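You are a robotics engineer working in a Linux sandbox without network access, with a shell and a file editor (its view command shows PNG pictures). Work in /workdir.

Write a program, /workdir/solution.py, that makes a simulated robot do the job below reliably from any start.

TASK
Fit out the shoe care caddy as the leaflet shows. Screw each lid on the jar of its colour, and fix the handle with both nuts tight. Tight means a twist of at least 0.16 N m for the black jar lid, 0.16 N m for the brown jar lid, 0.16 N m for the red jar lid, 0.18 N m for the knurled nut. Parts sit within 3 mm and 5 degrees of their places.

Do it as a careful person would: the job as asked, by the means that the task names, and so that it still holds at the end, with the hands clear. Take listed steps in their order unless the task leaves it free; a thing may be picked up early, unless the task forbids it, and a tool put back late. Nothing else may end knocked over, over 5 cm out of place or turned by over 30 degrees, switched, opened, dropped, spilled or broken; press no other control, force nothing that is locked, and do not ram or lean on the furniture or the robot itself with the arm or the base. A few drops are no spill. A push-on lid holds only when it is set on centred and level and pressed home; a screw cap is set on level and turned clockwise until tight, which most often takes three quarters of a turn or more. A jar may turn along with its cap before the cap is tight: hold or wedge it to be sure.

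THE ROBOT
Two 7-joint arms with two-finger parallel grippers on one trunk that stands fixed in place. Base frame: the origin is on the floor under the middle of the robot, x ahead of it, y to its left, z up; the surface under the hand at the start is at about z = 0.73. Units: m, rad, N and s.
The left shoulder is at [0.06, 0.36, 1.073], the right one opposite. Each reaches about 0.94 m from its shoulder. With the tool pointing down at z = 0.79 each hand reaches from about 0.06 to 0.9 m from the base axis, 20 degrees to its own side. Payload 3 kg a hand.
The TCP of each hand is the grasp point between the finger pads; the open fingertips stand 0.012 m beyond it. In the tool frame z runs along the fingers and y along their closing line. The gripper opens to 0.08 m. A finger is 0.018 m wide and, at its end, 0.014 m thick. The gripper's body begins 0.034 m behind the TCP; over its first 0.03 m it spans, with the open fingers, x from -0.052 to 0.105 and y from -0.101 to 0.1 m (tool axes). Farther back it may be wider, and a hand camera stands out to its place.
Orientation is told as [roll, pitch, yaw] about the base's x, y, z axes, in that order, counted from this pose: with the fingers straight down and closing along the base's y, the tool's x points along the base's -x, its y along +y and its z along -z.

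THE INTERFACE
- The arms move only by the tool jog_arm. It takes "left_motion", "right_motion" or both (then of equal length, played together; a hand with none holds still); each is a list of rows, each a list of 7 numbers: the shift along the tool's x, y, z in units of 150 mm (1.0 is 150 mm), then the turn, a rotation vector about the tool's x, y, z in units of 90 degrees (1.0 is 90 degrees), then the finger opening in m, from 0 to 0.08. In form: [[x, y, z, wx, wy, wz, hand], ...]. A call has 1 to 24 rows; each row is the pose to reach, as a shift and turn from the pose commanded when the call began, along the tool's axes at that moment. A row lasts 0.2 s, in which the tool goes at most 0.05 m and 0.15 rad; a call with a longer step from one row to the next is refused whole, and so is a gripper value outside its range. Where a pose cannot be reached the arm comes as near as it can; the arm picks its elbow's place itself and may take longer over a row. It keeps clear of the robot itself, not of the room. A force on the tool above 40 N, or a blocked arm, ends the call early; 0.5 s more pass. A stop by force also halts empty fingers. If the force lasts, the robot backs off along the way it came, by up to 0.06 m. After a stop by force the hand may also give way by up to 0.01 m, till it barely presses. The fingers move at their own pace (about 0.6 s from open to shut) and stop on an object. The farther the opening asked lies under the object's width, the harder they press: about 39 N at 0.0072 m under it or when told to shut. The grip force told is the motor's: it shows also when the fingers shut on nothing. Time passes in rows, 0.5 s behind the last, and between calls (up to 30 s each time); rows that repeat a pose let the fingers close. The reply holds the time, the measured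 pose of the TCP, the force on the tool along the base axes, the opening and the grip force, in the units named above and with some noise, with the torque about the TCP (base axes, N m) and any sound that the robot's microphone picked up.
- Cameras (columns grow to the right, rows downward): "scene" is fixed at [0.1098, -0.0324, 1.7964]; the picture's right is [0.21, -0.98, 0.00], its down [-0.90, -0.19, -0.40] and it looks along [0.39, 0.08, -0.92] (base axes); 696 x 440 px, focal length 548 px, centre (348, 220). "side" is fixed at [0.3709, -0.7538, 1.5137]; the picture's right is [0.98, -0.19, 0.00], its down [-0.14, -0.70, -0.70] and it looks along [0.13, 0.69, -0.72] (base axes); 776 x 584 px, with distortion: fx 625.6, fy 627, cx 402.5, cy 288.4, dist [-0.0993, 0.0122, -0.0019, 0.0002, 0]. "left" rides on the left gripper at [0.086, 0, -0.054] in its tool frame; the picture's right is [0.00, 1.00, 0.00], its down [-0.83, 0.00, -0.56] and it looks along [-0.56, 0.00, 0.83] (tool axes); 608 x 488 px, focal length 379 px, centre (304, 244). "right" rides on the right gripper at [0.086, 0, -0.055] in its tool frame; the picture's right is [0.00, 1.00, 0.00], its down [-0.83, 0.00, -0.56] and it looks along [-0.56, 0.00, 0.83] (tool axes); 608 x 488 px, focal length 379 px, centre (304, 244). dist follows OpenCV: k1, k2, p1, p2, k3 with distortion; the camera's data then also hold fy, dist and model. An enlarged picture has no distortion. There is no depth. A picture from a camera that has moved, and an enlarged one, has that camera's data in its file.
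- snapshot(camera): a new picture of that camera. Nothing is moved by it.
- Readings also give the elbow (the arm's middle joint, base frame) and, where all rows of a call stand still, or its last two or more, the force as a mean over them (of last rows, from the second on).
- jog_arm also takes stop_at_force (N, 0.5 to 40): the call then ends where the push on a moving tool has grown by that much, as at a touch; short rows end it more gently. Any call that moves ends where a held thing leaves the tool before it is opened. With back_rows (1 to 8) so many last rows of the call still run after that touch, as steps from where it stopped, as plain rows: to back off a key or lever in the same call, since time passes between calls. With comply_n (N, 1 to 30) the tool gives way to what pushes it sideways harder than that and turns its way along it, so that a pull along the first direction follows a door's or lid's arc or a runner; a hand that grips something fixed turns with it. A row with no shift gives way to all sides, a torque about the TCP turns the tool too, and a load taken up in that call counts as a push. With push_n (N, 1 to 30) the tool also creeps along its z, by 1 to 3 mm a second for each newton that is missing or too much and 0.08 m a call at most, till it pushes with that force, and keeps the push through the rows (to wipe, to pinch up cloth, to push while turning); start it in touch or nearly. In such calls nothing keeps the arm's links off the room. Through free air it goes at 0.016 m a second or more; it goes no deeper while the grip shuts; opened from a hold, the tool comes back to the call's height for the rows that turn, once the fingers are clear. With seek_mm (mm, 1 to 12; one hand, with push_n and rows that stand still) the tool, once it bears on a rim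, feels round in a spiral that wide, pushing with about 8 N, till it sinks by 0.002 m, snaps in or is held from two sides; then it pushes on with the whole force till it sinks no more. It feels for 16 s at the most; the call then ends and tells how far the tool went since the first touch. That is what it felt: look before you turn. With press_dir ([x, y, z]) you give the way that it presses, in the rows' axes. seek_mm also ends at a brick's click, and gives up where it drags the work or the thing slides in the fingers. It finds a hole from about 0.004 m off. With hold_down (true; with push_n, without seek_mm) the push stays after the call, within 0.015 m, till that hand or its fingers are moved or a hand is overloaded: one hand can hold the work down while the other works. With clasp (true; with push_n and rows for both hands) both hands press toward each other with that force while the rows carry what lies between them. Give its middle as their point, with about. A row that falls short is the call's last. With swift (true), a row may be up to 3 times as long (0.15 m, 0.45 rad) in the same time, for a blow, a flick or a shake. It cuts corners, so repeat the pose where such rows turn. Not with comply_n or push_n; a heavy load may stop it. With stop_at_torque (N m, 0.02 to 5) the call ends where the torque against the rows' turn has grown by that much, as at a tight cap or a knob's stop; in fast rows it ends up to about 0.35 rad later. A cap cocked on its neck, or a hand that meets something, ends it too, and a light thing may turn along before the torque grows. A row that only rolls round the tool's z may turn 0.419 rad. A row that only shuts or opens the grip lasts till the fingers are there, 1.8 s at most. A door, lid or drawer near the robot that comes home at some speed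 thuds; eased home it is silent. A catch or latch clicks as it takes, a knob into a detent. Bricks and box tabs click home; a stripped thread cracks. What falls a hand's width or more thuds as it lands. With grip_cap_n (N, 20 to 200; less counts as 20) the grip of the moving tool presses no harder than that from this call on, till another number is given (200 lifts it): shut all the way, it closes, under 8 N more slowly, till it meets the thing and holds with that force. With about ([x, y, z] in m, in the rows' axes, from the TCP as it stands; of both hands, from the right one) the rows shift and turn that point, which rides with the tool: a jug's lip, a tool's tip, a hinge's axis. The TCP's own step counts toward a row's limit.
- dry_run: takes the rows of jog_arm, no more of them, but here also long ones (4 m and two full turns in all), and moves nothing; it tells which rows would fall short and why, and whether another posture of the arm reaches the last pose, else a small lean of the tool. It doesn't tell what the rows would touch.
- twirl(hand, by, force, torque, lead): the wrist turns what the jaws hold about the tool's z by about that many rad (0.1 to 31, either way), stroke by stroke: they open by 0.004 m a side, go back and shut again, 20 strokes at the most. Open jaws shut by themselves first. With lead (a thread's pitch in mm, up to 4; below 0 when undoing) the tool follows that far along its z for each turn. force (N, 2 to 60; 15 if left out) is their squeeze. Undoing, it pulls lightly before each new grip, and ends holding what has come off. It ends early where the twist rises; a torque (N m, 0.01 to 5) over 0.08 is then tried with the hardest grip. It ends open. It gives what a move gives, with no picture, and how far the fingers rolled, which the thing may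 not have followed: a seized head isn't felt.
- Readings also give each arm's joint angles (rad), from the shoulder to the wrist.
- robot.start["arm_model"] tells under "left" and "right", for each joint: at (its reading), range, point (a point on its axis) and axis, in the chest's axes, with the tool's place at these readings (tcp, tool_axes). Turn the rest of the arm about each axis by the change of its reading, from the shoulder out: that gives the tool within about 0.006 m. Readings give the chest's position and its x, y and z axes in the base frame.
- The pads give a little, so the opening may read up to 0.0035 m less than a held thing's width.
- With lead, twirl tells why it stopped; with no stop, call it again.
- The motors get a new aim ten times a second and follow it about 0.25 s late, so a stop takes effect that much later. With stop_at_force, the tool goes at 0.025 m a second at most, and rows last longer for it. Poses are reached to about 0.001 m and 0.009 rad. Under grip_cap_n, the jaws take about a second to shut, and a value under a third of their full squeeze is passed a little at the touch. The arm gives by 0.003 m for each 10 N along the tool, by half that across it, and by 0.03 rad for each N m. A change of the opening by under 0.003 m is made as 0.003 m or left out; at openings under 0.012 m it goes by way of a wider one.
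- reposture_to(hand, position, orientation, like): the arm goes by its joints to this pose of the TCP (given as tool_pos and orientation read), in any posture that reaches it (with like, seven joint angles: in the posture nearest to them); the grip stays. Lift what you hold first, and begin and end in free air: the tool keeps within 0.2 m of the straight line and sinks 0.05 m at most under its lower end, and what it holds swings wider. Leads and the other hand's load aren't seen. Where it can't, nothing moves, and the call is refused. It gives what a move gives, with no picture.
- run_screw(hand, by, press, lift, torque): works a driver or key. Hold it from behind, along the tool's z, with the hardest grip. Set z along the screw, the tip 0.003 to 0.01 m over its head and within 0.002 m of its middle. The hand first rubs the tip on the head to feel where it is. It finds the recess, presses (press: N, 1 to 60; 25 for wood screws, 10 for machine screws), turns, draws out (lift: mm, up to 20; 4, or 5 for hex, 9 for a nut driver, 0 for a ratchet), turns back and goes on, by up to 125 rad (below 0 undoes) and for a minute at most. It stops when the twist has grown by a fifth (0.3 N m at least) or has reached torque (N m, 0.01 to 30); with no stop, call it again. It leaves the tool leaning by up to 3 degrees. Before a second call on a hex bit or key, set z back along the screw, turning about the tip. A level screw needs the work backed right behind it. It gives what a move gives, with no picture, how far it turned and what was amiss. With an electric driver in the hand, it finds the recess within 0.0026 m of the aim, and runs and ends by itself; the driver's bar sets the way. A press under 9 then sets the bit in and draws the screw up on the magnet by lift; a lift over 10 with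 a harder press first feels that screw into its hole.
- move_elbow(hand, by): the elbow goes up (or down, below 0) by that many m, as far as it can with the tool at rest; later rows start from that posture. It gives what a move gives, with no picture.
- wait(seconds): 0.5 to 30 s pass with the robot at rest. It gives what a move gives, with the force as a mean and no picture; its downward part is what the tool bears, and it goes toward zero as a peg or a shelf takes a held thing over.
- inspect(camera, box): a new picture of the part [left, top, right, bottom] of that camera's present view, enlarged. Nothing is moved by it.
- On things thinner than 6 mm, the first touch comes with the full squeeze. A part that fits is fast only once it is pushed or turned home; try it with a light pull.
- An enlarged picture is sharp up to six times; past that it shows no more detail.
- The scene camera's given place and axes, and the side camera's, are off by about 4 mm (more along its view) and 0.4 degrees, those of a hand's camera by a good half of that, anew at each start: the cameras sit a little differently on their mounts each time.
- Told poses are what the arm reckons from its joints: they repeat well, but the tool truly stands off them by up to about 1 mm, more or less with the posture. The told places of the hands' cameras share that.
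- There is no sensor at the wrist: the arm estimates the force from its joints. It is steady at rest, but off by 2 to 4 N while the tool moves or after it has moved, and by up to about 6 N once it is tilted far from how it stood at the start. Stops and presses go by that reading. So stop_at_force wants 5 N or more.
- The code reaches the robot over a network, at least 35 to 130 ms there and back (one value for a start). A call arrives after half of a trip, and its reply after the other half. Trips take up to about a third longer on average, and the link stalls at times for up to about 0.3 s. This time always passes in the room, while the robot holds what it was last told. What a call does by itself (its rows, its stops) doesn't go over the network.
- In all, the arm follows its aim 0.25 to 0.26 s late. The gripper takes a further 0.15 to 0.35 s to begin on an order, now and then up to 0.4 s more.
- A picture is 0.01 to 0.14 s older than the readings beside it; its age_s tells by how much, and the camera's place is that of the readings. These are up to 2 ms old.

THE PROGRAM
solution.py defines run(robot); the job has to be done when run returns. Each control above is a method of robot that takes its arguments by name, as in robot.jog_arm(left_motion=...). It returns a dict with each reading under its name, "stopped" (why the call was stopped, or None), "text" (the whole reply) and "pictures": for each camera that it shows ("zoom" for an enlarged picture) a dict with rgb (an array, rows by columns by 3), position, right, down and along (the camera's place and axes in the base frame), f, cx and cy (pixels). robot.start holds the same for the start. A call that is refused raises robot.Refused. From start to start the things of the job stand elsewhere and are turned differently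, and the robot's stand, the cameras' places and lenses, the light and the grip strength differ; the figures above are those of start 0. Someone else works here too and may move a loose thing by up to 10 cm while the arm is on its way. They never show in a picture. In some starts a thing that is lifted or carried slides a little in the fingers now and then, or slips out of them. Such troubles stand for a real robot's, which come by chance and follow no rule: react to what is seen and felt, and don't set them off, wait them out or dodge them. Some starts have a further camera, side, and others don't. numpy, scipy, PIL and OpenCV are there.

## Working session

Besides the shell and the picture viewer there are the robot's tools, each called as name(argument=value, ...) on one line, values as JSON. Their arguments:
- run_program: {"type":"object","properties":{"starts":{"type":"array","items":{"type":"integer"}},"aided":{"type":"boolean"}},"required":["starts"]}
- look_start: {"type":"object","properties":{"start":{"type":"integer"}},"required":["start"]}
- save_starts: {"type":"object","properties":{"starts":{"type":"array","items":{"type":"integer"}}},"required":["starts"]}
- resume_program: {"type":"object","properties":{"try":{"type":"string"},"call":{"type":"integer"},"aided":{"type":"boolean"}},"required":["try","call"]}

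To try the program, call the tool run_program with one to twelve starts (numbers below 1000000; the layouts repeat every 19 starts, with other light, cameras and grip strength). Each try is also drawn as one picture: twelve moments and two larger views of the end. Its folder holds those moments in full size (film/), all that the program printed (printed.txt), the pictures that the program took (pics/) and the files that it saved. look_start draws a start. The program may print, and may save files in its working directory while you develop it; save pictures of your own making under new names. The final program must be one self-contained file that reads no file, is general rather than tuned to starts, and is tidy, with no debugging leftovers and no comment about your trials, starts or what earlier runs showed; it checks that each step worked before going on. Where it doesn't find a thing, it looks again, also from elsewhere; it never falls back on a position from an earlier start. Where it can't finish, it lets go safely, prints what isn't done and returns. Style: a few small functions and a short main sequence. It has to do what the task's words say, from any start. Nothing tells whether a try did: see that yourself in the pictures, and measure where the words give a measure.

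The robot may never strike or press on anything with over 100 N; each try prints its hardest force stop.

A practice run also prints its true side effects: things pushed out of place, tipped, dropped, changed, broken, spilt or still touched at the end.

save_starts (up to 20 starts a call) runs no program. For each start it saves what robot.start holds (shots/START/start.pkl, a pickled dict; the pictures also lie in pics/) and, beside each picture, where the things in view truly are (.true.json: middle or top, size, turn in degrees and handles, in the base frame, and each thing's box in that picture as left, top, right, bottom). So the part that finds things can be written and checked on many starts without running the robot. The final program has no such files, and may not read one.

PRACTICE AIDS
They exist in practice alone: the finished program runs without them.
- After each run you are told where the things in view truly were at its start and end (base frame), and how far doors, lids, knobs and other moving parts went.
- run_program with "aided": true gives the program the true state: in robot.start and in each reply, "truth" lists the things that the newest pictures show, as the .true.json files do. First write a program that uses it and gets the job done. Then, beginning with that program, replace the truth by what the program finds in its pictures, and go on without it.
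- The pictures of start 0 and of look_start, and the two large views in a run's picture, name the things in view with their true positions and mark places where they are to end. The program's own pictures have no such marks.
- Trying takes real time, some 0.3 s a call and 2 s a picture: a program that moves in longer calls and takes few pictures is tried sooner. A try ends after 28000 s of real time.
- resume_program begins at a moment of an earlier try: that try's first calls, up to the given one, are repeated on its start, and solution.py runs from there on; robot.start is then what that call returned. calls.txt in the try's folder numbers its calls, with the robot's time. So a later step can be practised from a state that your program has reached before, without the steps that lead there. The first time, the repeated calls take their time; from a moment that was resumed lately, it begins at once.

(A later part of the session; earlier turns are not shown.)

run_program(starts=[30])

```text
start 30: the program ran to its end; ended at 244 s after 152 calls; force stops 0; side effects: none; picture: runs/023_start30/film.png
truly, at the start (base frame, m): long divider middle [0.391, -0.059, 0.763], turned -90.0 degrees; short divider middle [0.423, -0.264, 0.763], turned -90.0 degrees; short divider middle [0.423, -0.306, 0.763], turned -90.0 degrees; short divider middle [0.423, -0.348, 0.763], turned -90.0 degrees; black cream jar middle [0.578, 0.286, 0.766], turned -90.0 degrees; black cream dauber middle [0.338, -0.284, 0.789], turned -90.0 degrees; brown cream jar middle [0.481, 0.298, 0.766], turned 3.0 degrees; brown cream dauber middle [0.338, -0.339, 0.789], turned -90.0 degrees; red cream jar middle [0.389, 0.318, 0.766], turned 37.0 degrees; red cream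 dauber middle [0.338, -0.394, 0.789], turned -90.0 degrees; dauber block middle [0.435, -0.428, 0.763], turned 2.0 degrees; shine sponge middle [0.653, -0.24, 0.759], turned 88.0 degrees; horsehair brush middle [0.613, -0.413, 0.763], turned 20.0 degrees; caddy handle middle [0.318, -0.09, 0.748], turned -99.0 degrees; black jar lid middle [0.642, 0.074, 0.743], turned 18.0 degrees; brown jar lid middle [0.488, 0.186, 0.748], turned -90.0 degrees
truly, at the end (base frame, m): long divider middle [0.52, -0.059, 0.771], turned -90.0 degrees; short divider middle [0.487, 0.01, 0.771], turned 90.0 degrees; short divider middle [0.496, -0.246, 0.743], turned -137.0 degrees; short divider middle [0.423, -0.348, 0.763], turned -90.0 degrees; black cream jar middle [0.578, 0.286, 0.766], turned -90.0 degrees; black cream dauber middle [0.338, -0.284, 0.789], turned -90.0 degrees; brown cream jar middle [0.481, 0.298, 0.766], turned 3.0 degrees; brown cream dauber middle [0.338, -0.339, 0.789], turned -90.0 degrees; red cream jar middle [0.389, 0.318, 0.766], turned 37.0 degrees; red cream dauber middle [0.338, -0.394, 0.789], turned -90.0 degrees; dauber block middle [0.435, -0.428, 0.763], turned 2.0 degrees; shine sponge middle [0.653, -0.24, 0.759], turned 88.0 degrees; horsehair brush middle [0.613, -0.413, 0.763], turned 20.0 degrees; caddy handle middle [0.318, -0.09, 0.748], turned -99.0 degrees; black jar lid middle [0.642, 0.074, 0.743], turned 18.0 degrees; brown jar lid middle [0.488, 0.186, 0.748], turned -90.0 degrees
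165s; long divider: 0.3/0.2 | short divider: 7.7/0.3 | the short divider did not get there: stopped in row 7 (right hand): the held thing left th | no hand can take the short divider as it lies | no hand can take the short divider as it lies | no hand can take the short divider as it lies | no hand can take the short divider as it lies | no hand can take the short divider as it lies | Stopping: the short divider could not be fitted. Not done: short divider, short divider, b
```

```bash
cd /workdir && sed -n '/STATE/,$p' runs/023_start30/log.txt | cut -c1-220 | head -130
```

```text
STATE 70 long divider
== long divider left direct=True cost=1.5 hold=0.00 take [ -125.    -0.    44.    -9.    11. -1573.] put [    4.    -0.    50.    -1.     3. -1573.] 0s
 #71 jog_a l t=123 [ 501.9  270.1 1058.9] [ 0.    0.1  -2.39] F [-1  1  0] op=19.0  
 #72 repos l t=126 [394.4 -59.4 970. ] [-0.02  0.   -1.57] F [0 2 0] op=19.0  
 #73 jog_a l t=127 [394.3 -58.8 904.6] [-0.01  0.   -1.58] F [0 3 2] op=19.0  
 #74 look left
 #75 jog_a l t=128 [393.5 -58.9 844.2] [-0.01  0.   -1.57] F [0 2 1] op=19.0  
 #76 look left
   fit LONG n=2 r=5 share=0.89 [  0.6  -0.1  -0.1  -1.8 -11.6  -1.1]
   fit LONG n=2 r=2 share=0.89 [-0.   0.   0.  -0.1  0.6 -0. ]
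 #77 jog_a l t=130 [392.8 -59.1 810.2] [ 0.    0.   -1.57] F [-1  2  1] op=19.0  
 #78 jog_a l t=131 [392.8 -59.  783.8] [ 0.    0.   -1.58] F [0 1 1] op=19.0 {'stop_at_force': 8} 
 #79 jog_a l t=133 [392.8 -59.  783.9] [ 0.    0.   -1.58] F [0 1 1] op=4.6  
 #80 look left
   fit LONG n=1 r=2 share=0.88 [ 0.1  0.2 -0.1 -2.5 -0.7  2.9]
   fit LONG n=1 r=6 share=0.78 [-10.6  -0.9   1.6  20.  -34.3   7.7]
 #81 jog_a l t=135 [392.2 -57.8 943.4] [ 0.    0.   -1.58] F [-1  2  1] op=4.6  
 #82 jog_a l t=137 [523.  -58.7 944.3] [-0.01  0.   -1.33] F [0 2 1] op=4.6  
 #83 look left
 #84 jog_a l t=139 [521.7 -58.7 827.6] [-0.    0.   -1.32] F [ 0  2 -1] op=4.6  
 #85 look left
   fit LONG n=1 r=2 share=0.89 [ 0.1  0.   0.  -0.   0.5  1.9]
   fit LONG n=1 r=6 share=0.86 [ 0.6  0.1  0.4 -1.5 15.1  2.3]
   fit CADDY n=2 r=2 share=0.88 [-0.  -0.2  0.1  0.5 -1.4 -0.5]
 #86 jog_a l t=140 [521.3 -59.6 828.4] [ 0.    0.   -1.57] F [-1  2  0] op=4.6  
 #87 jog_a l t=141 [522.  -59.4 828.3] [ 0.    0.   -1.57] F [-1  1  0] op=4.6  
 #88 jog_a l t=142 [522.  -59.3 828.1] [ 0.   -0.   -1.58] F [-1  1  0] op=4.6  
 #89 jog_a l t=145 [521.7 -59.4 791.8] [-0.01  0.   -1.57] F [0 0 3] op=4.6 {'stop_at_force': 10} 
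 #90 jog_a l t=146 [521.2 -59.1 790.7] [-0.01  0.   -1.57] F [0 1 0] op=12.5  
 #91 jog_a l t=148 [521.  -59.  840.9] [-0.01  0.   -1.57] F [-1  2  0] op=12.5  
 #92 look left
 #93 jog_a l t=149 [522.3 -59.2 911.3] [-0.01  0.   -1.57] F [0 2 0] op=12.5  
 #94 look left
   fit LONG n=2 r=5 share=0.88 [  0.2   0.2   0.4  -2.7 -11.3  -0.2]
   fit LONG n=2 r=2 share=0.88 [-0.1 -0.1 -0.2  0.1 -0.4 -0.2]
   fit CADDY n=2 r=2 share=0.80 [ 0.  -0.2  0.2  0.5 -1.1 -0.2]
## long divider: 0.3 mm and 0.2 degrees off its place
STATE 94 short divider
== short divider right direct=True cost=2.2 hold=0.46 take [  -87.  -205.    43.  -246.   -27. -3132.] put [ -38.   68.   50.    2. -150.   -3.] 1s
 #95 jog_a l t=152 [521.8 -59.1 969. ] [-0.    0.   -1.57] F [-1  2 -1] op=79.7  
 #96 repos l t=154 [ 419.7  340.1 1250.3] [ 0. -0.  0.] F [1 1 0] op=79.7  
 #97 jog_a l t=155 [ 419.7  339.5 1249.8] [0. 0. 0.] F [1 1 1] op=79.7  
 #98 jog_a r t=157 [ 330.2 -659.2 1120.2] [ 0. -0.  0.] F [ 3 -1  1] op=19.0  
 #99 repos r t=161 [ 449.6 -262.2  969.8] [ 0.02 -0.16  3.14] F [2 0 0] op=19.0  
 #100 jog_a r t=162 [ 449.8 -262.7  903.2] [ 0.01 -0.16 -3.14] F [1 0 2] op=19.0  
 #101 look right
 #102 jog_a r t=163 [ 440.4 -263.4  842.7] [ 0.02 -0.16 -3.14] F [1 0 0] op=19.0  
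 #103 look right
   fit SHORT n=2 r=5 share=0.79 [  1.1   0.5   1.   15.2 -15.   -1.8]
   fit SHORT n=2 r=2 share=0.79 [-0.2 -0.  -0.2 -0.7 -0.1 -0.3]
 #104 jog_a r t=164 [ 435.  -264.8  810. ] [-0.   -0.14  3.14] F [1 0 1] op=19.0  
 #105 jog_a r t=166 [ 431.3 -264.   785.1] [-0.   -0.15 -3.14] F [ 1 -1 -1] op=19.0 {'stop_at_force': 8} 
 #106 jog_a r t=168 [ 431.3 -264.   785.2] [-0.   -0.15 -3.14] F [ 2 -1 -1] op=4.3  
 #107 look right
   fit SHORT n=1 r=2 share=0.82 [ 0.3  0.   0.4 -2.9  2.1 -1.8]
   fit SHORT n=1 r=6 share=0.77 [  1.8  -0.   -2.5  -9.3 -21.2  -3.5]
 #108 jog_a r t=170 [ 431.3 -263.6  944.4] [-0.   -0.15 -3.14] F [4 0 0] op=4.3  
 #109 jog_a r t=175 [482.1  -3.2 944.1] [-0.03 -0.15  0.14] F [1 0 0] op=4.3  
 #110 jog_a r t=177 [481.3   9.8 943.7] [-0.01 -0.16  0.  ] F [ 1 -2  0] op=4.3  
 #111 look right
 #112 jog_a r t=178 [479.2   9.5 837.9] [-0.   -0.16  0.  ] F [1 0 0] op=4.3  
 #113 look right
   fit SHORT n=1 r=2 share=0.78 [ 0.2 -0.1 -0.3 -0.8  0.4 -2.3]
   fit SHORT n=1 r=6 share=0.76 [ 2.4 -0.1 -2.8 -3.5 -9.8 -6.8]
   fit CADDY n=2 r=2 share=0.84 [-0.   0.  -0.6 -2.9  0.7  0.2]
 #114 jog_a r t=180 [480.    9.6 829.1] [-0.   -0.16  0.  ] F [2 0 1] op=4.3  
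 #115 jog_a r t=181 [480.1  10.7 829. ] [-0.01 -0.15 -0.  ] F [ 1 -1  0] op=4.3  
 #116 jog_a r t=182 [479.    9.9 828.9] [-0.01 -0.16  0.  ] F [ 2 -1  0] op=4.3  
 #117 jog_a r t=184 [479.  10. 793.] [-0.   -0.16  0.  ] F [ 1 -1  6] op=4.3 {'stop_at_force': 10} 
 #118 jog_a r t=186 [478.8  10.1 793.1] [-0.   -0.16  0.  ] F [ 1 -1  1] op=12.5  
 #119 jog_a r t=187 [472.    9.9 839.9] [-0.   -0.15  0.  ] F [ 0 -2  0] op=12.5  
 #120 look right
 #121 jog_a r t=189 [460.   10.3 911.1] [-0.   -0.16  0.  ] F [ 1 -1  0] op=12.5  
 #122 look right
   fit SHORT n=2 r=5 share=0.82 [-3.8  0.4  3.6 11.1 13.7  2.9]
   fit SHORT n=2 r=2 share=0.78 [-0.8 -0.3  1.8  0.6  0.1 -0.6]
   fit CADDY n=2 r=2 share=0.77 [-0.5 -0.2 -0.   1.1  0.9 -0.3]
## short divider: 7.7 mm and 0.3 degrees off its place
STATE 122 short divider
== short divider right direct=True cost=1.6 hold=0.00 take [ -95. -247.   42.    0.   18. 3140.] put [-31.  -1.  48.   1.   2.  -3.] 0s
 #123 jog_a r t=190 [459.3  10.4 971. ] [-0.   -0.16  0.  ] F [ 3 -1 -1] op=19.4  
 #124 repos r t=196 [ 422.4 -304.8  970.2] [0.01 0.   3.14] F [2 0 0] op=19.4  
 #125 jog_a r t=198 [ 421.8 -306.1  903.2] [ 0.01 -0.    3.14] F [1 0 0] op=19.4  
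 #126 look right
 #127 jog_a r t=199 [ 423.3 -305.7  843.8] [ 0.01 -0.    3.14] F [ 2 -1  1] op=19.4  
 #128 look right
   fit SHORT n=2 r=5 share=0.83 [ 0.6  0.2  2.2  2.6 21.2  4.6]
   fit SHORT n=2 r=2 share=0.80 [ 1.   0.1  0.7 -1.8  0.  -2.1]
 #129 jog_a r t=200 [ 425.1 -306.1  811.1] [ 0.   -0.    3.14] F [0 0 1] op=19.4  
 #130 jog_a r t=202 [ 425.1 -306.5  785. ] [-0.    0.   -3.13] F [ 1 -2  0] op=19.4 {'stop_at_force': 8} 
 #131 jog_a r t=204 [ 424.9 -306.5  785.1] [-0.    0.01 -3.13] F [ 1 -2  1] op=4.3  
 #132 look right
   fit SHORT n=1 r=2 share=0.74 [ 1.  -0.3 -0.3  4.1 -0.1 -3.3]
   fit SHORT n=1 r=6 share=0.74 [  2.8  -0.3   0.4  10.9  34.  -10.3]
 #133 jog_a r t=206 [ 425.4 -305.8  942. ] [-0.    0.01 -3.13] F [2 0 0] op=4.3  
 #134 jog_a r t=207 [ 452.1 -258.4  941.6] [-0.   -0.    2.45] F [ 0 -1 -1] op=0.0  stopped in row 7 (right hand): the held thing left the tool; the commanded pose is now the measured one heard: thud
## the short divider did not get there: stopped in row 7 (right hand): the held thing left the tool; the commanded pose is now the measured one
 #135 repos r t=213 [ 434.4 -224.2  970.3] [-0.  -0.  -1.1] F [ 2 -1 -2] op=0.0  
 #136 jog_a r t=214 [ 434.6 -224.3  949.7] [ 0.   0.  -1.1] F [1 0 1] op=0.0  
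 #137 look right
 #138 repos r t=217 [ 506.9 -258.2  970.2] [0.  0.5 0. ] F [1 0 0] op=0.0  
 #139 jog_a r t=218 [ 506.5 -258.4  950.2] [ 0.   0.5 -0. ] F [0 0 0] op=0.0  
 #140 look right
 #141 repos r t=220 [ 413.6 -258.6  970.4] [0. 0. 0.] F [ 1 -1  0] op=0.0  
 #142 jog_a r t=221 [ 413.7 -257.2  949.6] [ 0. -0.  0.] F [ 0 -1  1] op=0.0  
 #143 look right
 #144 repos r t=223 [ 437.7 -294.5  969.6] [ 0.  -0.   1.2] F [ 1 -1 -1] op=0.0  
 #145 jog_a r t=224 [ 436.8 -294.2  950.6] [ 0.  -0.   1.2] F [0 0 0] op=0.0  
 #146 look right
 #147 repos r t=227 [ 466.1 -271.2  970.2] [0.  0.1 2.4] F [ 1 -1  0] op=0.0  
 #148 jog_a r t=228 [ 466.  -272.3  950.7] [-0.01  0.1   2.4 ] F [ 2 -1  0] op=0.0  
 #149 look right
  locate short divider 0.82 [ -22. -188.    3.] [-1.    0.05 -0.  ] 7s
## no hand can take the short divider as it lies
## no hand can take the short divider as it lies
## no hand can take the short divider as it lies
## no hand can take the short divider as it lies
## no hand can take the short divider as it lies
## Stopping: the short divider could not be fitted. Not done: short divider, short divider, black jar, brown jar, red jar, black lid, brown lid, red lid, sponge, brush, dauber block, black dauber, brown dauber, red daube
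 #150 jog_a r t=241 [ 466.3 -272.4  970.2] [-0.01  0.1   2.4 ] F [1 0 0] op=79.4  
 #151 repos r t=243 [ 329.5 -660.  1120.2] [0. 0. 0.] F [ 2  0 -1] op=79.4  
 #152 jog_a r t=244 [ 330.  -660.  1119.9] [-0.  0.  0.] F [2 0 0] op=79.4  
```

```bash
cd /workdir; ls; wc -l src/*.py; cat dev/mk.sh; cat src/a_arm.py src/b_shapes.py
```

```text
__pycache__
dev
pics
runs
shots
solution.py
src
start0
truth_all.txt
  155 src/a_arm.py
  112 src/b_shapes.py
   98 src/c_parts.py
  116 src/d_vision.py
   74 src/e_hand.py
  126 src/f_find.py
   62 src/g_plan.py
  123 src/h_bench.py
  235 src/i_steps.py
 1101 total
#!/bin/bash
cd /workdir; cat src/*.py $(for t in "$@"; do echo dev/tail_$t.py; done) > solution.py; python3 -m py_compile solution.py && echo ok
import collections
import copy
import functools
import itertools

import cv2
import numpy as np
from scipy.optimize import least_squares
from scipy.spatial.transform import Rotation

UP = np.array([0.0, 0.0, 1.0])
DOWN = np.diag([-1.0, 1.0, -1.0])
TOP = 0.741


class Trouble(Exception):
    """A step did not work out."""


def first(items):
    return items[0]


def turn(vector):
    return cv2.Rodrigues(np.asarray(vector, float))[0]


def turn_of(matrix):
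    return Rotation.from_matrix(matrix).as_rotvec()


def unit(v):
    return v / np.maximum(np.linalg.norm(v, axis=-1, keepdims=True), 1e-12)


def pose(position, rotation=np.eye(3)):
    T = np.eye(4)
    T[:3, :3], T[:3, 3] = rotation, position
    return T


def place(T, points):
    return np.asarray(points, float) @ T[:3, :3].T + T[:3, 3]


def inv(T):
    return pose(-T[:3, :3].T @ T[:3, 3], T[:3, :3].T)


def moved(T, shift):
    return pose(T[:3, 3] + shift, T[:3, :3])


def downward(yaw, pitch=0.0):
    """Tool axes with the fingers down; pitch turns the camera's view towards the vertical."""
    return turn(UP * yaw) @ turn([0, pitch, 0]) @ DOWN


class Arm:
    def __init__(self, robot, side):
        self.robot, self.side = robot, side
        model = robot.start["arm_model"][side]
        chest = pose(robot.start["chest position"], np.array(robot.start["chest axes"]).T)
        self.q0, self.range = np.array(model["at"]), np.array(model["range"])
        self.points = place(chest, model["point"])
        self.axes = unit(np.array(model["axis"]) @ chest[:3, :3].T)
        self.tool0 = chest @ pose(model["tcp"], np.array(model["tool_axes"]).T)
        self.sign = np.sign(self.axes[0, 2])
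        self.jaws = 0.08
        self.read(robot.start)

    def read(self, reply):
        self.reply = reply
        angles = Rotation.from_euler("xyz", reply[self.side + "_orientation"])
        self.T = pose(reply[self.side + "_tool_pos"], angles.as_matrix() @ DOWN)
        self.q = np.array(reply[self.side + "_joint angles"])
        self.opening = reply[self.side + "_opening"]
        self.force = np.array(reply[self.side + "_force"])
        self.torque = np.array(reply[self.side + "_wrist_torque"])
        return reply

    def chain(self, q):
        T, points, axes = np.eye(4), [], []
        for point, axis, angle in zip(self.points, self.axes, q - self.q0):
            points.append(place(T, point))
            axes.append(T[:3, :3] @ axis)
            R = turn(axis * angle)
            T = T @ pose(point - R @ point, R)
        return T @ self.tool0, np.array(points), np.array(axes)

    def posture(self, goal):
        """Joint angles for a tool pose and how awkward they are (inf: out of reach).

        The elbow stays up; where the arm has to fold too far, it swings to the robot's right."""
        offset = goal[:3, 3] - self.points[0]
        if np.linalg.norm(offset - 0.21 * goal[:3, 2]) > 0.81:
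            return self.q, np.inf
        bearing = np.arctan2(offset[1], offset[0])
        yaw = np.arctan2(-goal[0, 1], goal[1, 1])
        low, high = self.range[:, 0] + 0.12, self.range[:, 1] - 0.12
        low[3], high[3] = 0.6, self.range[3, 1] - 0.03
        roll = (self.sign * (bearing - yaw) - low[6] + 0.28) % (2 * np.pi) + low[6] - 0.28
        near = np.clip((0.32 - np.hypot(*offset[:2])) / 0.1, 0, 1)
        rest = np.array([self.sign * bearing, 0.0, 0.0, 2.2, 0.0, 1.0, roll])
        rest += near * np.array([0.6 * self.sign, -0.9, -0.8 * self.sign, 0.5, -0.6 * self.sign, 0, 0])
        weight = np.array([0.3, 0.02, 1.0, 0.02, 0.5, 0.02, 0.02])

        def misses(q):
            T = self.chain(q)[0]
            return np.r_[300 * (T[:3, 3] - goal[:3, 3]), 100 * turn_of(T[:3, :3] @ goal[:3, :3].T), weight * (q - rest)]

        def slopes(q):
            T, points, axes = self.chain(q)
            return np.vstack([300 * np.cross(axes, T[:3, 3] - points).T, 100 * axes.T, np.diag(weight)])

        fit = least_squares(misses, np.clip(rest, low + 0.01, high - 0.01), slopes, bounds=(low, high), max_nfev=60)
        if np.linalg.norm(fit.fun[:6]) > 0.3:
            return fit.x, np.inf
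        room = np.minimum(fit.x - low, high - fit.x)
        return fit.x, np.linalg.norm(fit.fun[6:]) + np.sum(np.clip(0.25 - room, 0, None)) + near

    def jog(self, goals, jaws=None, step=0.04, angle=0.14, rest=0, **options):
        """Straight moves through the given tool poses; returns why the arm stopped, if it did."""
        self.jaws = self.jaws if jaws is None else jaws
        path = [self.T]
        for goal in np.reshape(goals, (-1, 4, 4)):
            start = path[-1]
            shift, swing = goal[:3, 3] - start[:3, 3], turn_of(goal[:3, :3] @ start[:3, :3].T)
            count = int(np.ceil(max(np.linalg.norm(shift) / step, np.linalg.norm(swing) / angle, 1)))
            path += [pose(start[:3, 3] + shift * s, turn(swing * s) @ start[:3, :3]) for s in np.arange(1, count + 1) / count]
        path += [path[-1]] * rest
        for begin in range(0, len(path) - 1, 24):
            rows = [inv(path[begin]) @ T for T in path[begin + 1:begin + 25]]
            rows = [[*(T[:3, 3] / 0.15).tolist(), *(turn_of(T[:3, :3]) / (np.pi / 2)).tolist(), float(self.jaws)] for T in rows]
            self.read(self.robot.jog_arm(**{self.side + "_motion": rows}, **options))
            if self.reply["stopped"]:
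                break
        return self.reply["stopped"]

    def wait(self, seconds=0.5):
        self.read(self.robot.wait(seconds=seconds))

    def swing(self, goal):
        """Go to a pose in free air by the joints, ending in the planned posture."""
        q, cost = self.posture(goal)
        if not np.isfinite(cost):
            raise Trouble(f"the {self.side} hand cannot reach {goal[:3, 3].round(3)}")
        angles = Rotation.from_matrix(goal[:3, :3] @ DOWN).as_euler("xyz")
        self.read(self.robot.reposture_to(hand=self.side, position=goal[:3, 3].tolist(), orientation=angles.tolist(), like=q.tolist()))

    def glide(self, goal, rest):
        """Carry something to a pose, the way round that the joints allow and no lower than either end."""
        start, end, height = self.q, self.posture(goal)[0], max(self.T[2, 3], goal[2, 3])
        path = [self.chain(start + share * (end - start))[0] for share in (0.25, 0.5, 0.75)]
        return self.jog([moved(T, UP * (height - T[2, 3])) for T in [self.T, *path, goal]] + [goal], rest=rest)


# ---------------------------------------------------------------- shapes (mm in, metres out)

def outline(length, width, radius=0.0):
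    """A rectangle with rounded corners, anticlockwise; with the full radius, a circle."""
    count = 1 if radius == 0 else 12 if radius > 23 else 8 if radius > 7 else 4
    angles = (np.arange(4 * count) + 0.5) * np.pi / (2 * count)
    ways = np.c_[np.cos(angles), np.sin(angles)]
    return np.sign(ways) * [length / 2 - radius, width / 2 - radius] + ways * radius / np.cos(np.pi / (4 * count))


def disc(diameter):
    return outline(diameter, diameter, diameter / 2)


def at_height(points, z, at=(0, 0)):
    return np.c_[points + at, np.full(len(points), z)] / 1000


class Solid:
    """A convex body through outlines that lie one over the other."""

    def __init__(self, *levels):
        after = np.roll(np.arange(len(levels[0])), -1)
        bands = [unit(np.cross(low[after] - low, high - low)) for low, high in zip(levels, levels[1:])]
        faces = [np.tile(-UP, (len(after), 1)), *bands, np.tile(UP, (len(after), 1))]
        self.corners = np.vstack(levels)
        self.normals = np.unique(np.vstack(faces).round(5), axis=0)
        self.offsets = (self.corners @ self.normals.T).max(0)
        self.middle = self.corners.mean(0)
        self.radius = np.linalg.norm(self.corners - self.middle, axis=1).max()
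        self.edges = [edge for level, under, over in zip(levels, faces, faces[1:]) for edge in zip(level, level[after], under, over)]
        self.edges += [edge for low, high, band in zip(levels, levels[1:], bands)
                       for edge in zip(low[after], high[after], band, band[after])]

    def distance(self, points):
        return (points @ self.normals.T - self.offsets).max(-1)

    def hides(self, points, eye):
        depth = points @ self.normals.T - self.offsets + 0.0002
        slope = (eye - points) @ self.normals.T
        cross = -depth / np.where(np.abs(slope) < 1e-9, 1e-9, slope)
        enter, leave = np.where(slope < -1e-9, cross, 0).max(1), np.where(slope >= -1e-9, cross, 1).min(1)
        return np.maximum(enter, 0) < np.minimum(leave, 1)


def prism(low, z0, z1, at=(0, 0), high=None):
    return Solid(at_height(low, z0, at), at_height(low if high is None else high, z1, at))


def turned(*profile):
    """A round body from pairs of diameter and height."""
    return Solid(*(at_height(disc(profile[1][0]) * diameter / profile[1][0], z) for diameter, z in profile))


def box(x0, x1, y0, y1, z0, z1):
    return prism(outline(abs(x1 - x0), abs(y1 - y0)), z0, z1, ((x0 + x1) / 2, (y0 + y1) / 2))


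def ring(points, z, at=(0, 0), facing=1):
    """A line drawn on a face that looks up (1), down (-1) or outwards (0)."""
    corners = at_height(points, z, at)
    ends = np.roll(corners, -1, 0)
    normals = unit(np.cross(ends - corners, UP)) if facing == 0 else np.tile(UP * facing, (len(corners), 1))
    return list(zip(corners, ends, normals, normals))


class Shape:
    """Solids and the points along their edges. `plain` solids hide and obstruct, but show no clean edge."""

    def __init__(self, solids, rings=(), plain=(), spacing=0.003):
        self.solids = [*solids, *plain]
        rows = []
        for owner, edges in [(solid, solid.edges) for solid in self.solids] + [(None, line) for line in rings]:
            for a, b, one, other in edges:
                count = max(1, round(np.linalg.norm(b - a) / spacing))
                points = a + (np.arange(count)[:, None] + 0.5) / count * (b - a)
                clean = np.full(count, owner not in plain and np.linalg.norm(b - a) > 0.0005)
                for solid in solids:
                    clean &= (solid.distance(points) > 0.00005) | (solid is owner) | (owner is None)
                rows.append(np.c_[points, np.tile(np.r_[unit(b - a), one, other], (count, 1)), clean])
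        rows = np.vstack(rows)
        corners = np.vstack([solid.corners for solid in self.solids])
        self.cloud = np.vstack([corners, rows[np.unique((rows[:, :3] / 0.004).round(), axis=0, return_index=True)[1], :3]])
        self.points, self.tangents, self.one, self.other = np.split(rows[rows[:, 12] > 0, :12], 4, axis=1)
        self.sharp = np.sum(self.one * self.other, 1) < 0.85
        self.sharp |= np.all(self.one == self.other, 1)
        self.low, self.high = corners.min(0), corners.max(0)
        self.middle = (self.low + self.high) / 2
        self.radius = np.linalg.norm(corners - self.middle, axis=1).max()
        self.core = np.array([solid.middle for solid in self.solids])
        self.crown = at_height(disc(14), 1000 * self.high[2])[::2]

    def gap(self, points, limit):
        """How far the nearest of the points stays outside, up to `limit`."""
        points = points[np.all((points > self.low - limit) & (points < self.high + limit), 1)]
        return min([limit] + [solid.distance(points).min() for solid in self.solids if len(points)])

    def hides(self, points, eye):
        hidden = np.zeros(len(points), bool)
        rays = unit(points - eye)
        for solid in self.solids:
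            near = ~hidden & (np.linalg.norm(np.cross(rays, solid.middle - eye), axis=1) < solid.radius)
            hidden[near] = solid.hides(points[near], eye)
        return hidden

    def contour(self, eye):
        """Indices of the edge points that show from a place given in the shape's own frame."""
        one, other = (np.sum(normals * (eye - self.points), 1) > 0 for normals in (self.one, self.other))
        index = np.flatnonzero((one != other) | (one & self.sharp))
        return index[~self.hides(self.points[index], eye)]
```

```bash
cd /workdir; cat src/c_parts.py src/d_vision.py
```

```text
def caddy_shape():
    """Origin under its middle, x to the back, y to the left."""
    solids, plain = [box(7.3, 62.6, 30.5, 35.5, 8, 39.5)], [box(-71.2, 71.2, -151.2, 151.2, 0, 8)]
    for side in (-1, 1):
        end = (0, side * 143.4)
        solids += [box(side * 62.6, side * 71.2, -135.6, 135.6, 0, 40), prism(outline(142.4, 15.6), 0, 40, end),
                   prism(outline(67.2, 15.6), 40, 75.2, end, outline(37.4, 15.6)),
                   prism(outline(37.4, 15.6), 75.2, 118.2, end, outline(30, 15.6)), prism(disc(5.6), 118.2, 142.2, end)]
        solids += [box(x - 1.5, x + 1.5, side * 131.6, side * 135.6, 8, 38) for x in (-0.4, 8.4)]
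    solids += [box(-62.6, -58.6, y + rib - 1.5, y + rib + 1.5, 8, 38) for y in (-69, 0, 69) for rib in (-4.4, 4.4)]
    return Shape(solids, plain=plain, spacing=0.004)


@functools.cache
def fingers(opening):
    """Both fingers in the tool frame; the opening in whole mm."""
    solids = []
    for side in (-1, 1):
        slabs = [at_height(outline(width, thick), z, (0, side * (opening + thick) / 2))
                 for z, width, thick in ((-34, 21, 26), (-9, 18, 17), (TIP * 1000, 18, 14))]
        solids += [Solid(*slabs[:2]), Solid(*slabs[1:])]
    return Shape(solids)


TIP = 0.012
PALM = Shape([Solid(*(at_height(outline(*size), z) for z, size in ((-105, (64, 204, 20)), (-64, (48, 206, 20)), (-34, (38, 204, 18))))),
              box(-52, -25, -20, 20, -85, -47), box(74, 110, -13, 13, -85, -47), box(25, 80, -6, 6, -95, -68),
              prism(disc(100), -310, -105)], spacing=0.005)
CADDY = caddy_shape()
LONG = Shape([prism(outline(5, 269.5), 0, 44)]
             + [box(-6.4, -2.5, y + rib - 1.4, y + rib + 1.4, 0, 30) for y in (-69, 0, 69) for rib in (-4.4, 4.4)])
SHORT = Shape([prism(outline(62.6, 5), 0, 44)], spacing=0.002)
JAR = Shape([turned((51, 0), (54.7, 2.2), (54.7, 35.7)), prism(disc(49), 35.7, 50)], [ring(disc(43.6), 50)])
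LID = Shape([turned((56.3, 0), (54, 13.9))])
SPONGE = Shape([prism(outline(56, 56, 8.5), 0, 48)], [ring(outline(56, 56, 8.5), 22.5, facing=0)])
BRUSH = Shape([Solid(*(at_height(outline(48 - cut, 156 - cut, 18 - cut / 2), z) for z, cut in ((24, 0), (41, 0), (45, 8))))],
              plain=[prism(outline(40, 144, 14), 0, 24)])
BLOCK = Shape([prism(outline(48.2, 94), 0, 44)], [ring(disc(12.8), 44, (0, y)) for y in (-33, 0, 33)])
DAUBER = Shape([prism(disc(11.6), 0, 69), prism(disc(22.7), 74.5, 81)], plain=[prism(disc(21), 81, 96)], spacing=0.002)
HANDLE = Shape([prism(outline(25.8, 310.6), 0, 14)], [ring(disc(7.6), 14, (0, y)) for y in (-143.4, 143.4)])
NUT = Shape([turned((25.2, 5.7), (25.2, 14.4), (22, 16)), prism(disc(14.6), 0, 5.7)], [ring(disc(6.2), 16), ring(disc(6.2), 0, facing=-1)],
            spacing=0.002)
BOARD = Shape([box(-214, 106, -390, 390, -11, 0)], spacing=0.004)
RACKS = Shape([box(-194, -166, -355, -205, 0, 25), box(-112, -78, -302, -192, 0, 13), box(-138, -112, -110, -88, 0, 13), box(-138, -112, 88, 110, 0, 13)])
ROOM = Shape([prism(outline(240, 540), -11, 260, (280, 215), outline(90, 540) + [75, 0]), box(170, 600, -900, 900, 530, 900),
              box(-600, 600, 580, 900, -11, 900)], spacing=0.1)
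TABLE = Shape([box(-260, 600, -900, 640, -60, -11)], spacing=0.1)
TINTS = {"black": (-0.15, 0.28), "brown": (0.25, -0.02), "red": (0.85, 0.35), "sponge": (-0.7, 0.87), "nut": (0.08, -0.8)}
Hold = collections.namedtuple("Hold", "cost T width")


def from_above(height, width, yaws=(0,), leans=(0,), shifts=((0, 0),)):
    """Holds with the fingertips reaching down to this height on a part."""
    return [Hold(2 * abs(lean) + np.hypot(x, y) / 50, pose([x / 1000, y / 1000, height / 1000 + TIP * np.cos(lean) + 0.009 * abs(np.sin(lean))],
                                                           downward(yaw, lean)), width / 1000)
            for yaw in yaws for lean in leans for x, y in shifts]


def all_round(height, width, yaws=(0,)):
    """Holds from every side on the part's axis at this height."""
    return [Hold(1 + abs(lean) + (0.012 - bite) * 50, pose(UP * height / 1000, downward(yaw, lean)) @ pose([0, 0, bite - TIP]), width / 1000)
            for yaw in yaws for lean in np.arange(-11, 12) * np.pi / 12 for bite in (0.004, 0.01)]


class Part:
    """A thing to be fitted. It looks the same after a turn by 1 / `sides`, and belongs at `spot` in the caddy's frame.

    One of its `holds` takes it to `drop` mm over that spot, or till it touches; the `spare` ones serve to set it upright."""

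    def __init__(self, name, shape, sides, spot, drop, holds, spare=(), on=None):
        self.name, self.shape, self.holds, self.spare, self.on = name, shape, holds, list(spare), on
        self.tint = TINTS.get(name.split()[0])
        self.turns = [pose([0, 0, 0], turn(UP * 2 * np.pi * k / sides)) for k in range(sides)]
        self.spot, self.drop = pose(np.array(spot) / 1000), drop / 1000
        self.T, self.sure, self.inside = None, False, False


def kit():
    """The parts in the order of the leaflet."""
    across, leans, along = (np.pi / 2,), (0, -0.2, 0.2, -0.4, 0.4), [(0, 0), (0, -12), (0, 12)]
    jars = [Part(f"{colour} jar", JAR, 24, (-30.5, y, 8), 4, from_above(41, 49, leans=leans), all_round(24, 55))
            for colour, y in (("black", 103.5), ("brown", 34.5), ("red", -34.5))]
    block = Part("dauber block", BLOCK, 2, (34.5, 85.5, 8), 9, from_above(36, 48, across, leans, along), all_round(26, 48, across))
    return [Part("long divider", LONG, 1, (4, 0, 8), -1.5, from_above(32, 5, (np.pi / 2, -np.pi / 2))),
            *(Part("short divider", SHORT, 2, (-30.5, y, 8), -1.5, from_above(30, 5, (0,), (0, -0.15, 0.15), [(x, 0) for x in (0, -8, -14, 8, 14)]),
                   all_round(22, 63, across)) for y in (69, 0, -69)),
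            *jars,
            *(Part(jar.name.replace("jar", "lid"), LID, 36, 1000 * jar.spot[:3, 3] + 38.7 * UP, 3.5, from_above(7, 55), all_round(7, 55), jar)
              for jar in jars),
            Part("sponge", SPONGE, 4, (-30.5, -103.5, 8), 7, from_above(38, 56, leans=leans), all_round(28, 56)),
            Part("brush", BRUSH, 2, (34.5, -52.5, 8), 11, from_above(34, 48, across, leans, along), all_round(33, 48, across)),
            block,
            *(Part(f"{colour} dauber", DAUBER, 24, (34.5, y, 20), -1.5, from_above(72, 22, leans=leans), all_round(78, 22), block)
              for colour, y in (("black", 118.5), ("brown", 85.5), ("red", 52.5))),
            Part("handle", HANDLE, 2, (0, 0, 118.2), -1.5, from_above(2, 26, across, leans)),
            *(Part("nut", NUT, 24, (0, y, 132.2), 3.5, from_above(5, 25), all_round(10, 25)) for y in (143.4, -143.4))]


# ---------------------------------------------------------------- seeing

MOUNT = pose([0.086, 0, -0.0547], Rotation.from_matrix([[0, -0.8266, -0.5628], [1, 0, 0], [0, -0.5628, 0.8266]]).as_matrix())


class View:
    """A picture with the pose of its camera; `screens` are shapes with poses that may hide things in it."""

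    def __init__(self, picture, correction=np.eye(4), screens=(), wood=(0, 0)):
        axes = Rotation.from_matrix(np.c_[picture["right"], picture["down"], picture["along"]]).as_matrix()
        self.told = pose(picture["position"], axes)
        self.T = self.told @ correction
        self.f, self.centre = picture["f"], np.array([picture["cx"], picture["cy"]]) - 0.5
        self.size = np.array(picture["rgb"].shape[1::-1])
        self.levels = [cv2.GaussianBlur(picture["rgb"].astype(np.float32), (0, 0), 0.7)]
        self.screens, self.wood = list(screens), wood

    def on_tool(self):
        """The same view in the frame of the hand that carries the camera."""
        view, tool = copy.copy(self), self.told @ inv(MOUNT)
        view.T, view.screens = inv(tool) @ self.T, [(shape, inv(tool) @ T) for shape, T in self.screens[:1]]
        return view

    def pixels(self, points):
        local = place(inv(self.T), points)
        return self.centre + self.f * local[..., :2] / np.maximum(local[..., 2:], 1e-4)

    def sample(self, pixels, level=0):
        while len(self.levels) <= level:
            self.levels.append(cv2.pyrDown(self.levels[-1]))
        grid = np.clip(pixels / 2 ** level, -9, 9999).reshape(len(pixels), -1, 2).astype(np.float32)
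        values = cv2.remap(self.levels[level], grid, None, cv2.INTER_CUBIC, borderMode=cv2.BORDER_REPLICATE)
        return values.reshape(*pixels.shape[:-1], 3)

    def tints(self, points):
        """Log ratios of red and of blue to green, less those of the wooden board."""
        logs = np.log(np.maximum(self.sample(self.pixels(points)), 0) + 4)
        return logs[..., ::2] - logs[..., 1:2] - np.float32(self.wood)

    def shows(self, points, others=()):
        pixels = self.pixels(points)
        seen = np.all((pixels > 4) & (pixels < self.size - 5), 1)
        for shape, T in [*self.screens, *others]:
            seen[seen] = ~shape.hides(place(inv(T), points[seen]), place(inv(T), self.T[:3, 3]))
        return seen

    def edges(self, points, tangents, reach):
        """Look across predicted edges, about `reach` metres far, for the picture's own.

        Gives for each the plane through the camera and the edge found (its normal in the camera's axes)
        and how plain that edge is (0 to 1)."""
        pixels = self.pixels(points)
        along = unit(self.pixels(points + 1e-4 * tangents) - pixels)
        across = along[:, ::-1] * [-1, 1]
        span = max(reach * self.f / np.median(place(inv(self.T), points)[:, 2]), 1.2)
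        level = int(np.clip(np.log2(span / 3), 0, 4))
        step = 2 ** level * (0.5 if span < 4 else 1)
        offsets = np.arange(-np.ceil(1.6 * span / step) - 2, np.ceil(1.6 * span / step) + 3) * step
        beside = np.array([-2, -1, 0, 1, 2]) * 2 ** level * 1.2
        values = self.sample(pixels[:, None, None] + offsets[:, None, None] * across[:, None, None]
                             + beside[:, None] * along[:, None, None], level)
        profile = values.mean(2)
        slope = np.linalg.norm(profile[:, 2:] - profile[:, :-2], axis=2) * 2 ** level / (2 * step)
        askew = np.linalg.norm(values[:, 2:-2, 3:].mean(2) - values[:, 2:-2, :2].mean(2), axis=2) / 3.6
        before, peak, after, offsets = slope[:, :-2], slope[:, 1:-1], slope[:, 2:], offsets[2:-2]
        plain = peak ** 2 / (peak ** 2 + 4 * askew ** 2 + 3.0 ** 2) * (peak >= before) * (peak >= after)
        plain *= np.sqrt(peak / (peak.max(1, keepdims=True) + 1e-6))
        pick = np.arange(len(points)), np.argmax(plain * np.exp(-0.5 * (offsets / span) ** 2), 1)
        bend = np.minimum(before[pick] - 2 * peak[pick] + after[pick], -1e-6)
        away = offsets[pick[1]] + step * np.clip(0.5 * (before[pick] - after[pick]) / bend, -1, 1)
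        found = (pixels + away[:, None] * across - self.centre) / self.f
        return np.c_[across, -np.sum(across * found, 1)], plain[pick]


def observe(shape, T, view, reach, others=()):
    """Edge points of a shape (in its own frame) and what the view shows for them; None if hardly any is in view."""
    index = shape.contour(place(inv(T), view.T[:3, 3]))
    index = index[view.shows(place(T, shape.points[index]), others)]
    if len(index) < 6:
        return None
    return shape.points[index], *view.edges(place(T, shape.points[index]), shape.tangents[index] @ T[:3, :3].T, reach)


def about(point, vector):
    """The motion that turns things about a point."""
    return pose(point - turn(vector) @ point, turn(vector))


def fit(shape, guess, views, reach, spread, others=(), mount=None, hinge=None):
    """The pose near `guess` at which the shape's edges lie on those in the views, and the share of them that do.

    `spread` tells how far off the guess may be in place and in turn about the shape's point `hinge` (two numbers, or six).
    With `mount`, the like for the camera on its hand, the views are corrected as well."""
    T, share, slip, hinge = guess, 0.0, np.zeros(6), shape.middle if hinge is None else hinge
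    stiffness = 1 / np.r_[np.repeat(spread, 6 // len(spread)), np.repeat(mount or (1e-9, 1e-9), 3)] ** 2
    for reach in np.geomspace(reach, 0.0004, 3 + int(1.5 * np.log2(reach / 0.0004))):
        seen = [(view, *found) for view in views for found in [observe(shape, T, view, reach, others)] if found]
        if not seen:
            return T, 0.0
        points, lines, plain = (np.concatenate([found[column] for found in seen]) for column in (1, 2, 3))
        for _ in range(4):
            local = np.vstack([place(inv(view.T) @ T, spots) for view, spots, *_ in seen])
            planes = np.vstack([normals @ view.T[:3, :3].T for view, _, normals, _ in seen])
            noise = np.hypot(0.5 * local[:, 2] / np.hstack([np.full(len(spots), view.f) for view, spots, *_ in seen]), 0.00012)
            miss = np.sum(lines * local, 1)
            slopes = np.c_[planes, np.cross((points - hinge) @ T[:3, :3].T, planes), -lines, np.cross(lines, local)]
            weight = plain / (1 + (miss / np.maximum(0.6 * reach, 1.5 * noise)) ** 2) ** 2 / np.maximum(noise, reach / 2) ** 2 / 4
            gone = np.r_[place(T, hinge) - place(guess, hinge), turn_of(T[:3, :3] @ guess[:3, :3].T), slip]
            step = -np.linalg.solve(slopes.T @ (slopes * weight[:, None]) + np.diag(stiffness), slopes.T @ (weight * miss) + stiffness * gone)
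            T, slip = moved(about(place(T, hinge), step[3:6]) @ T, step[:3]), slip + step[6:]
            for view in views if mount else ():
                view.T = view.T @ pose(step[6:9], turn(step[9:]))
        share = np.mean(np.minimum(1.5 * plain, 1) * np.exp(-0.5 * (miss / (2 * noise)) ** 2))
    return T, share
```

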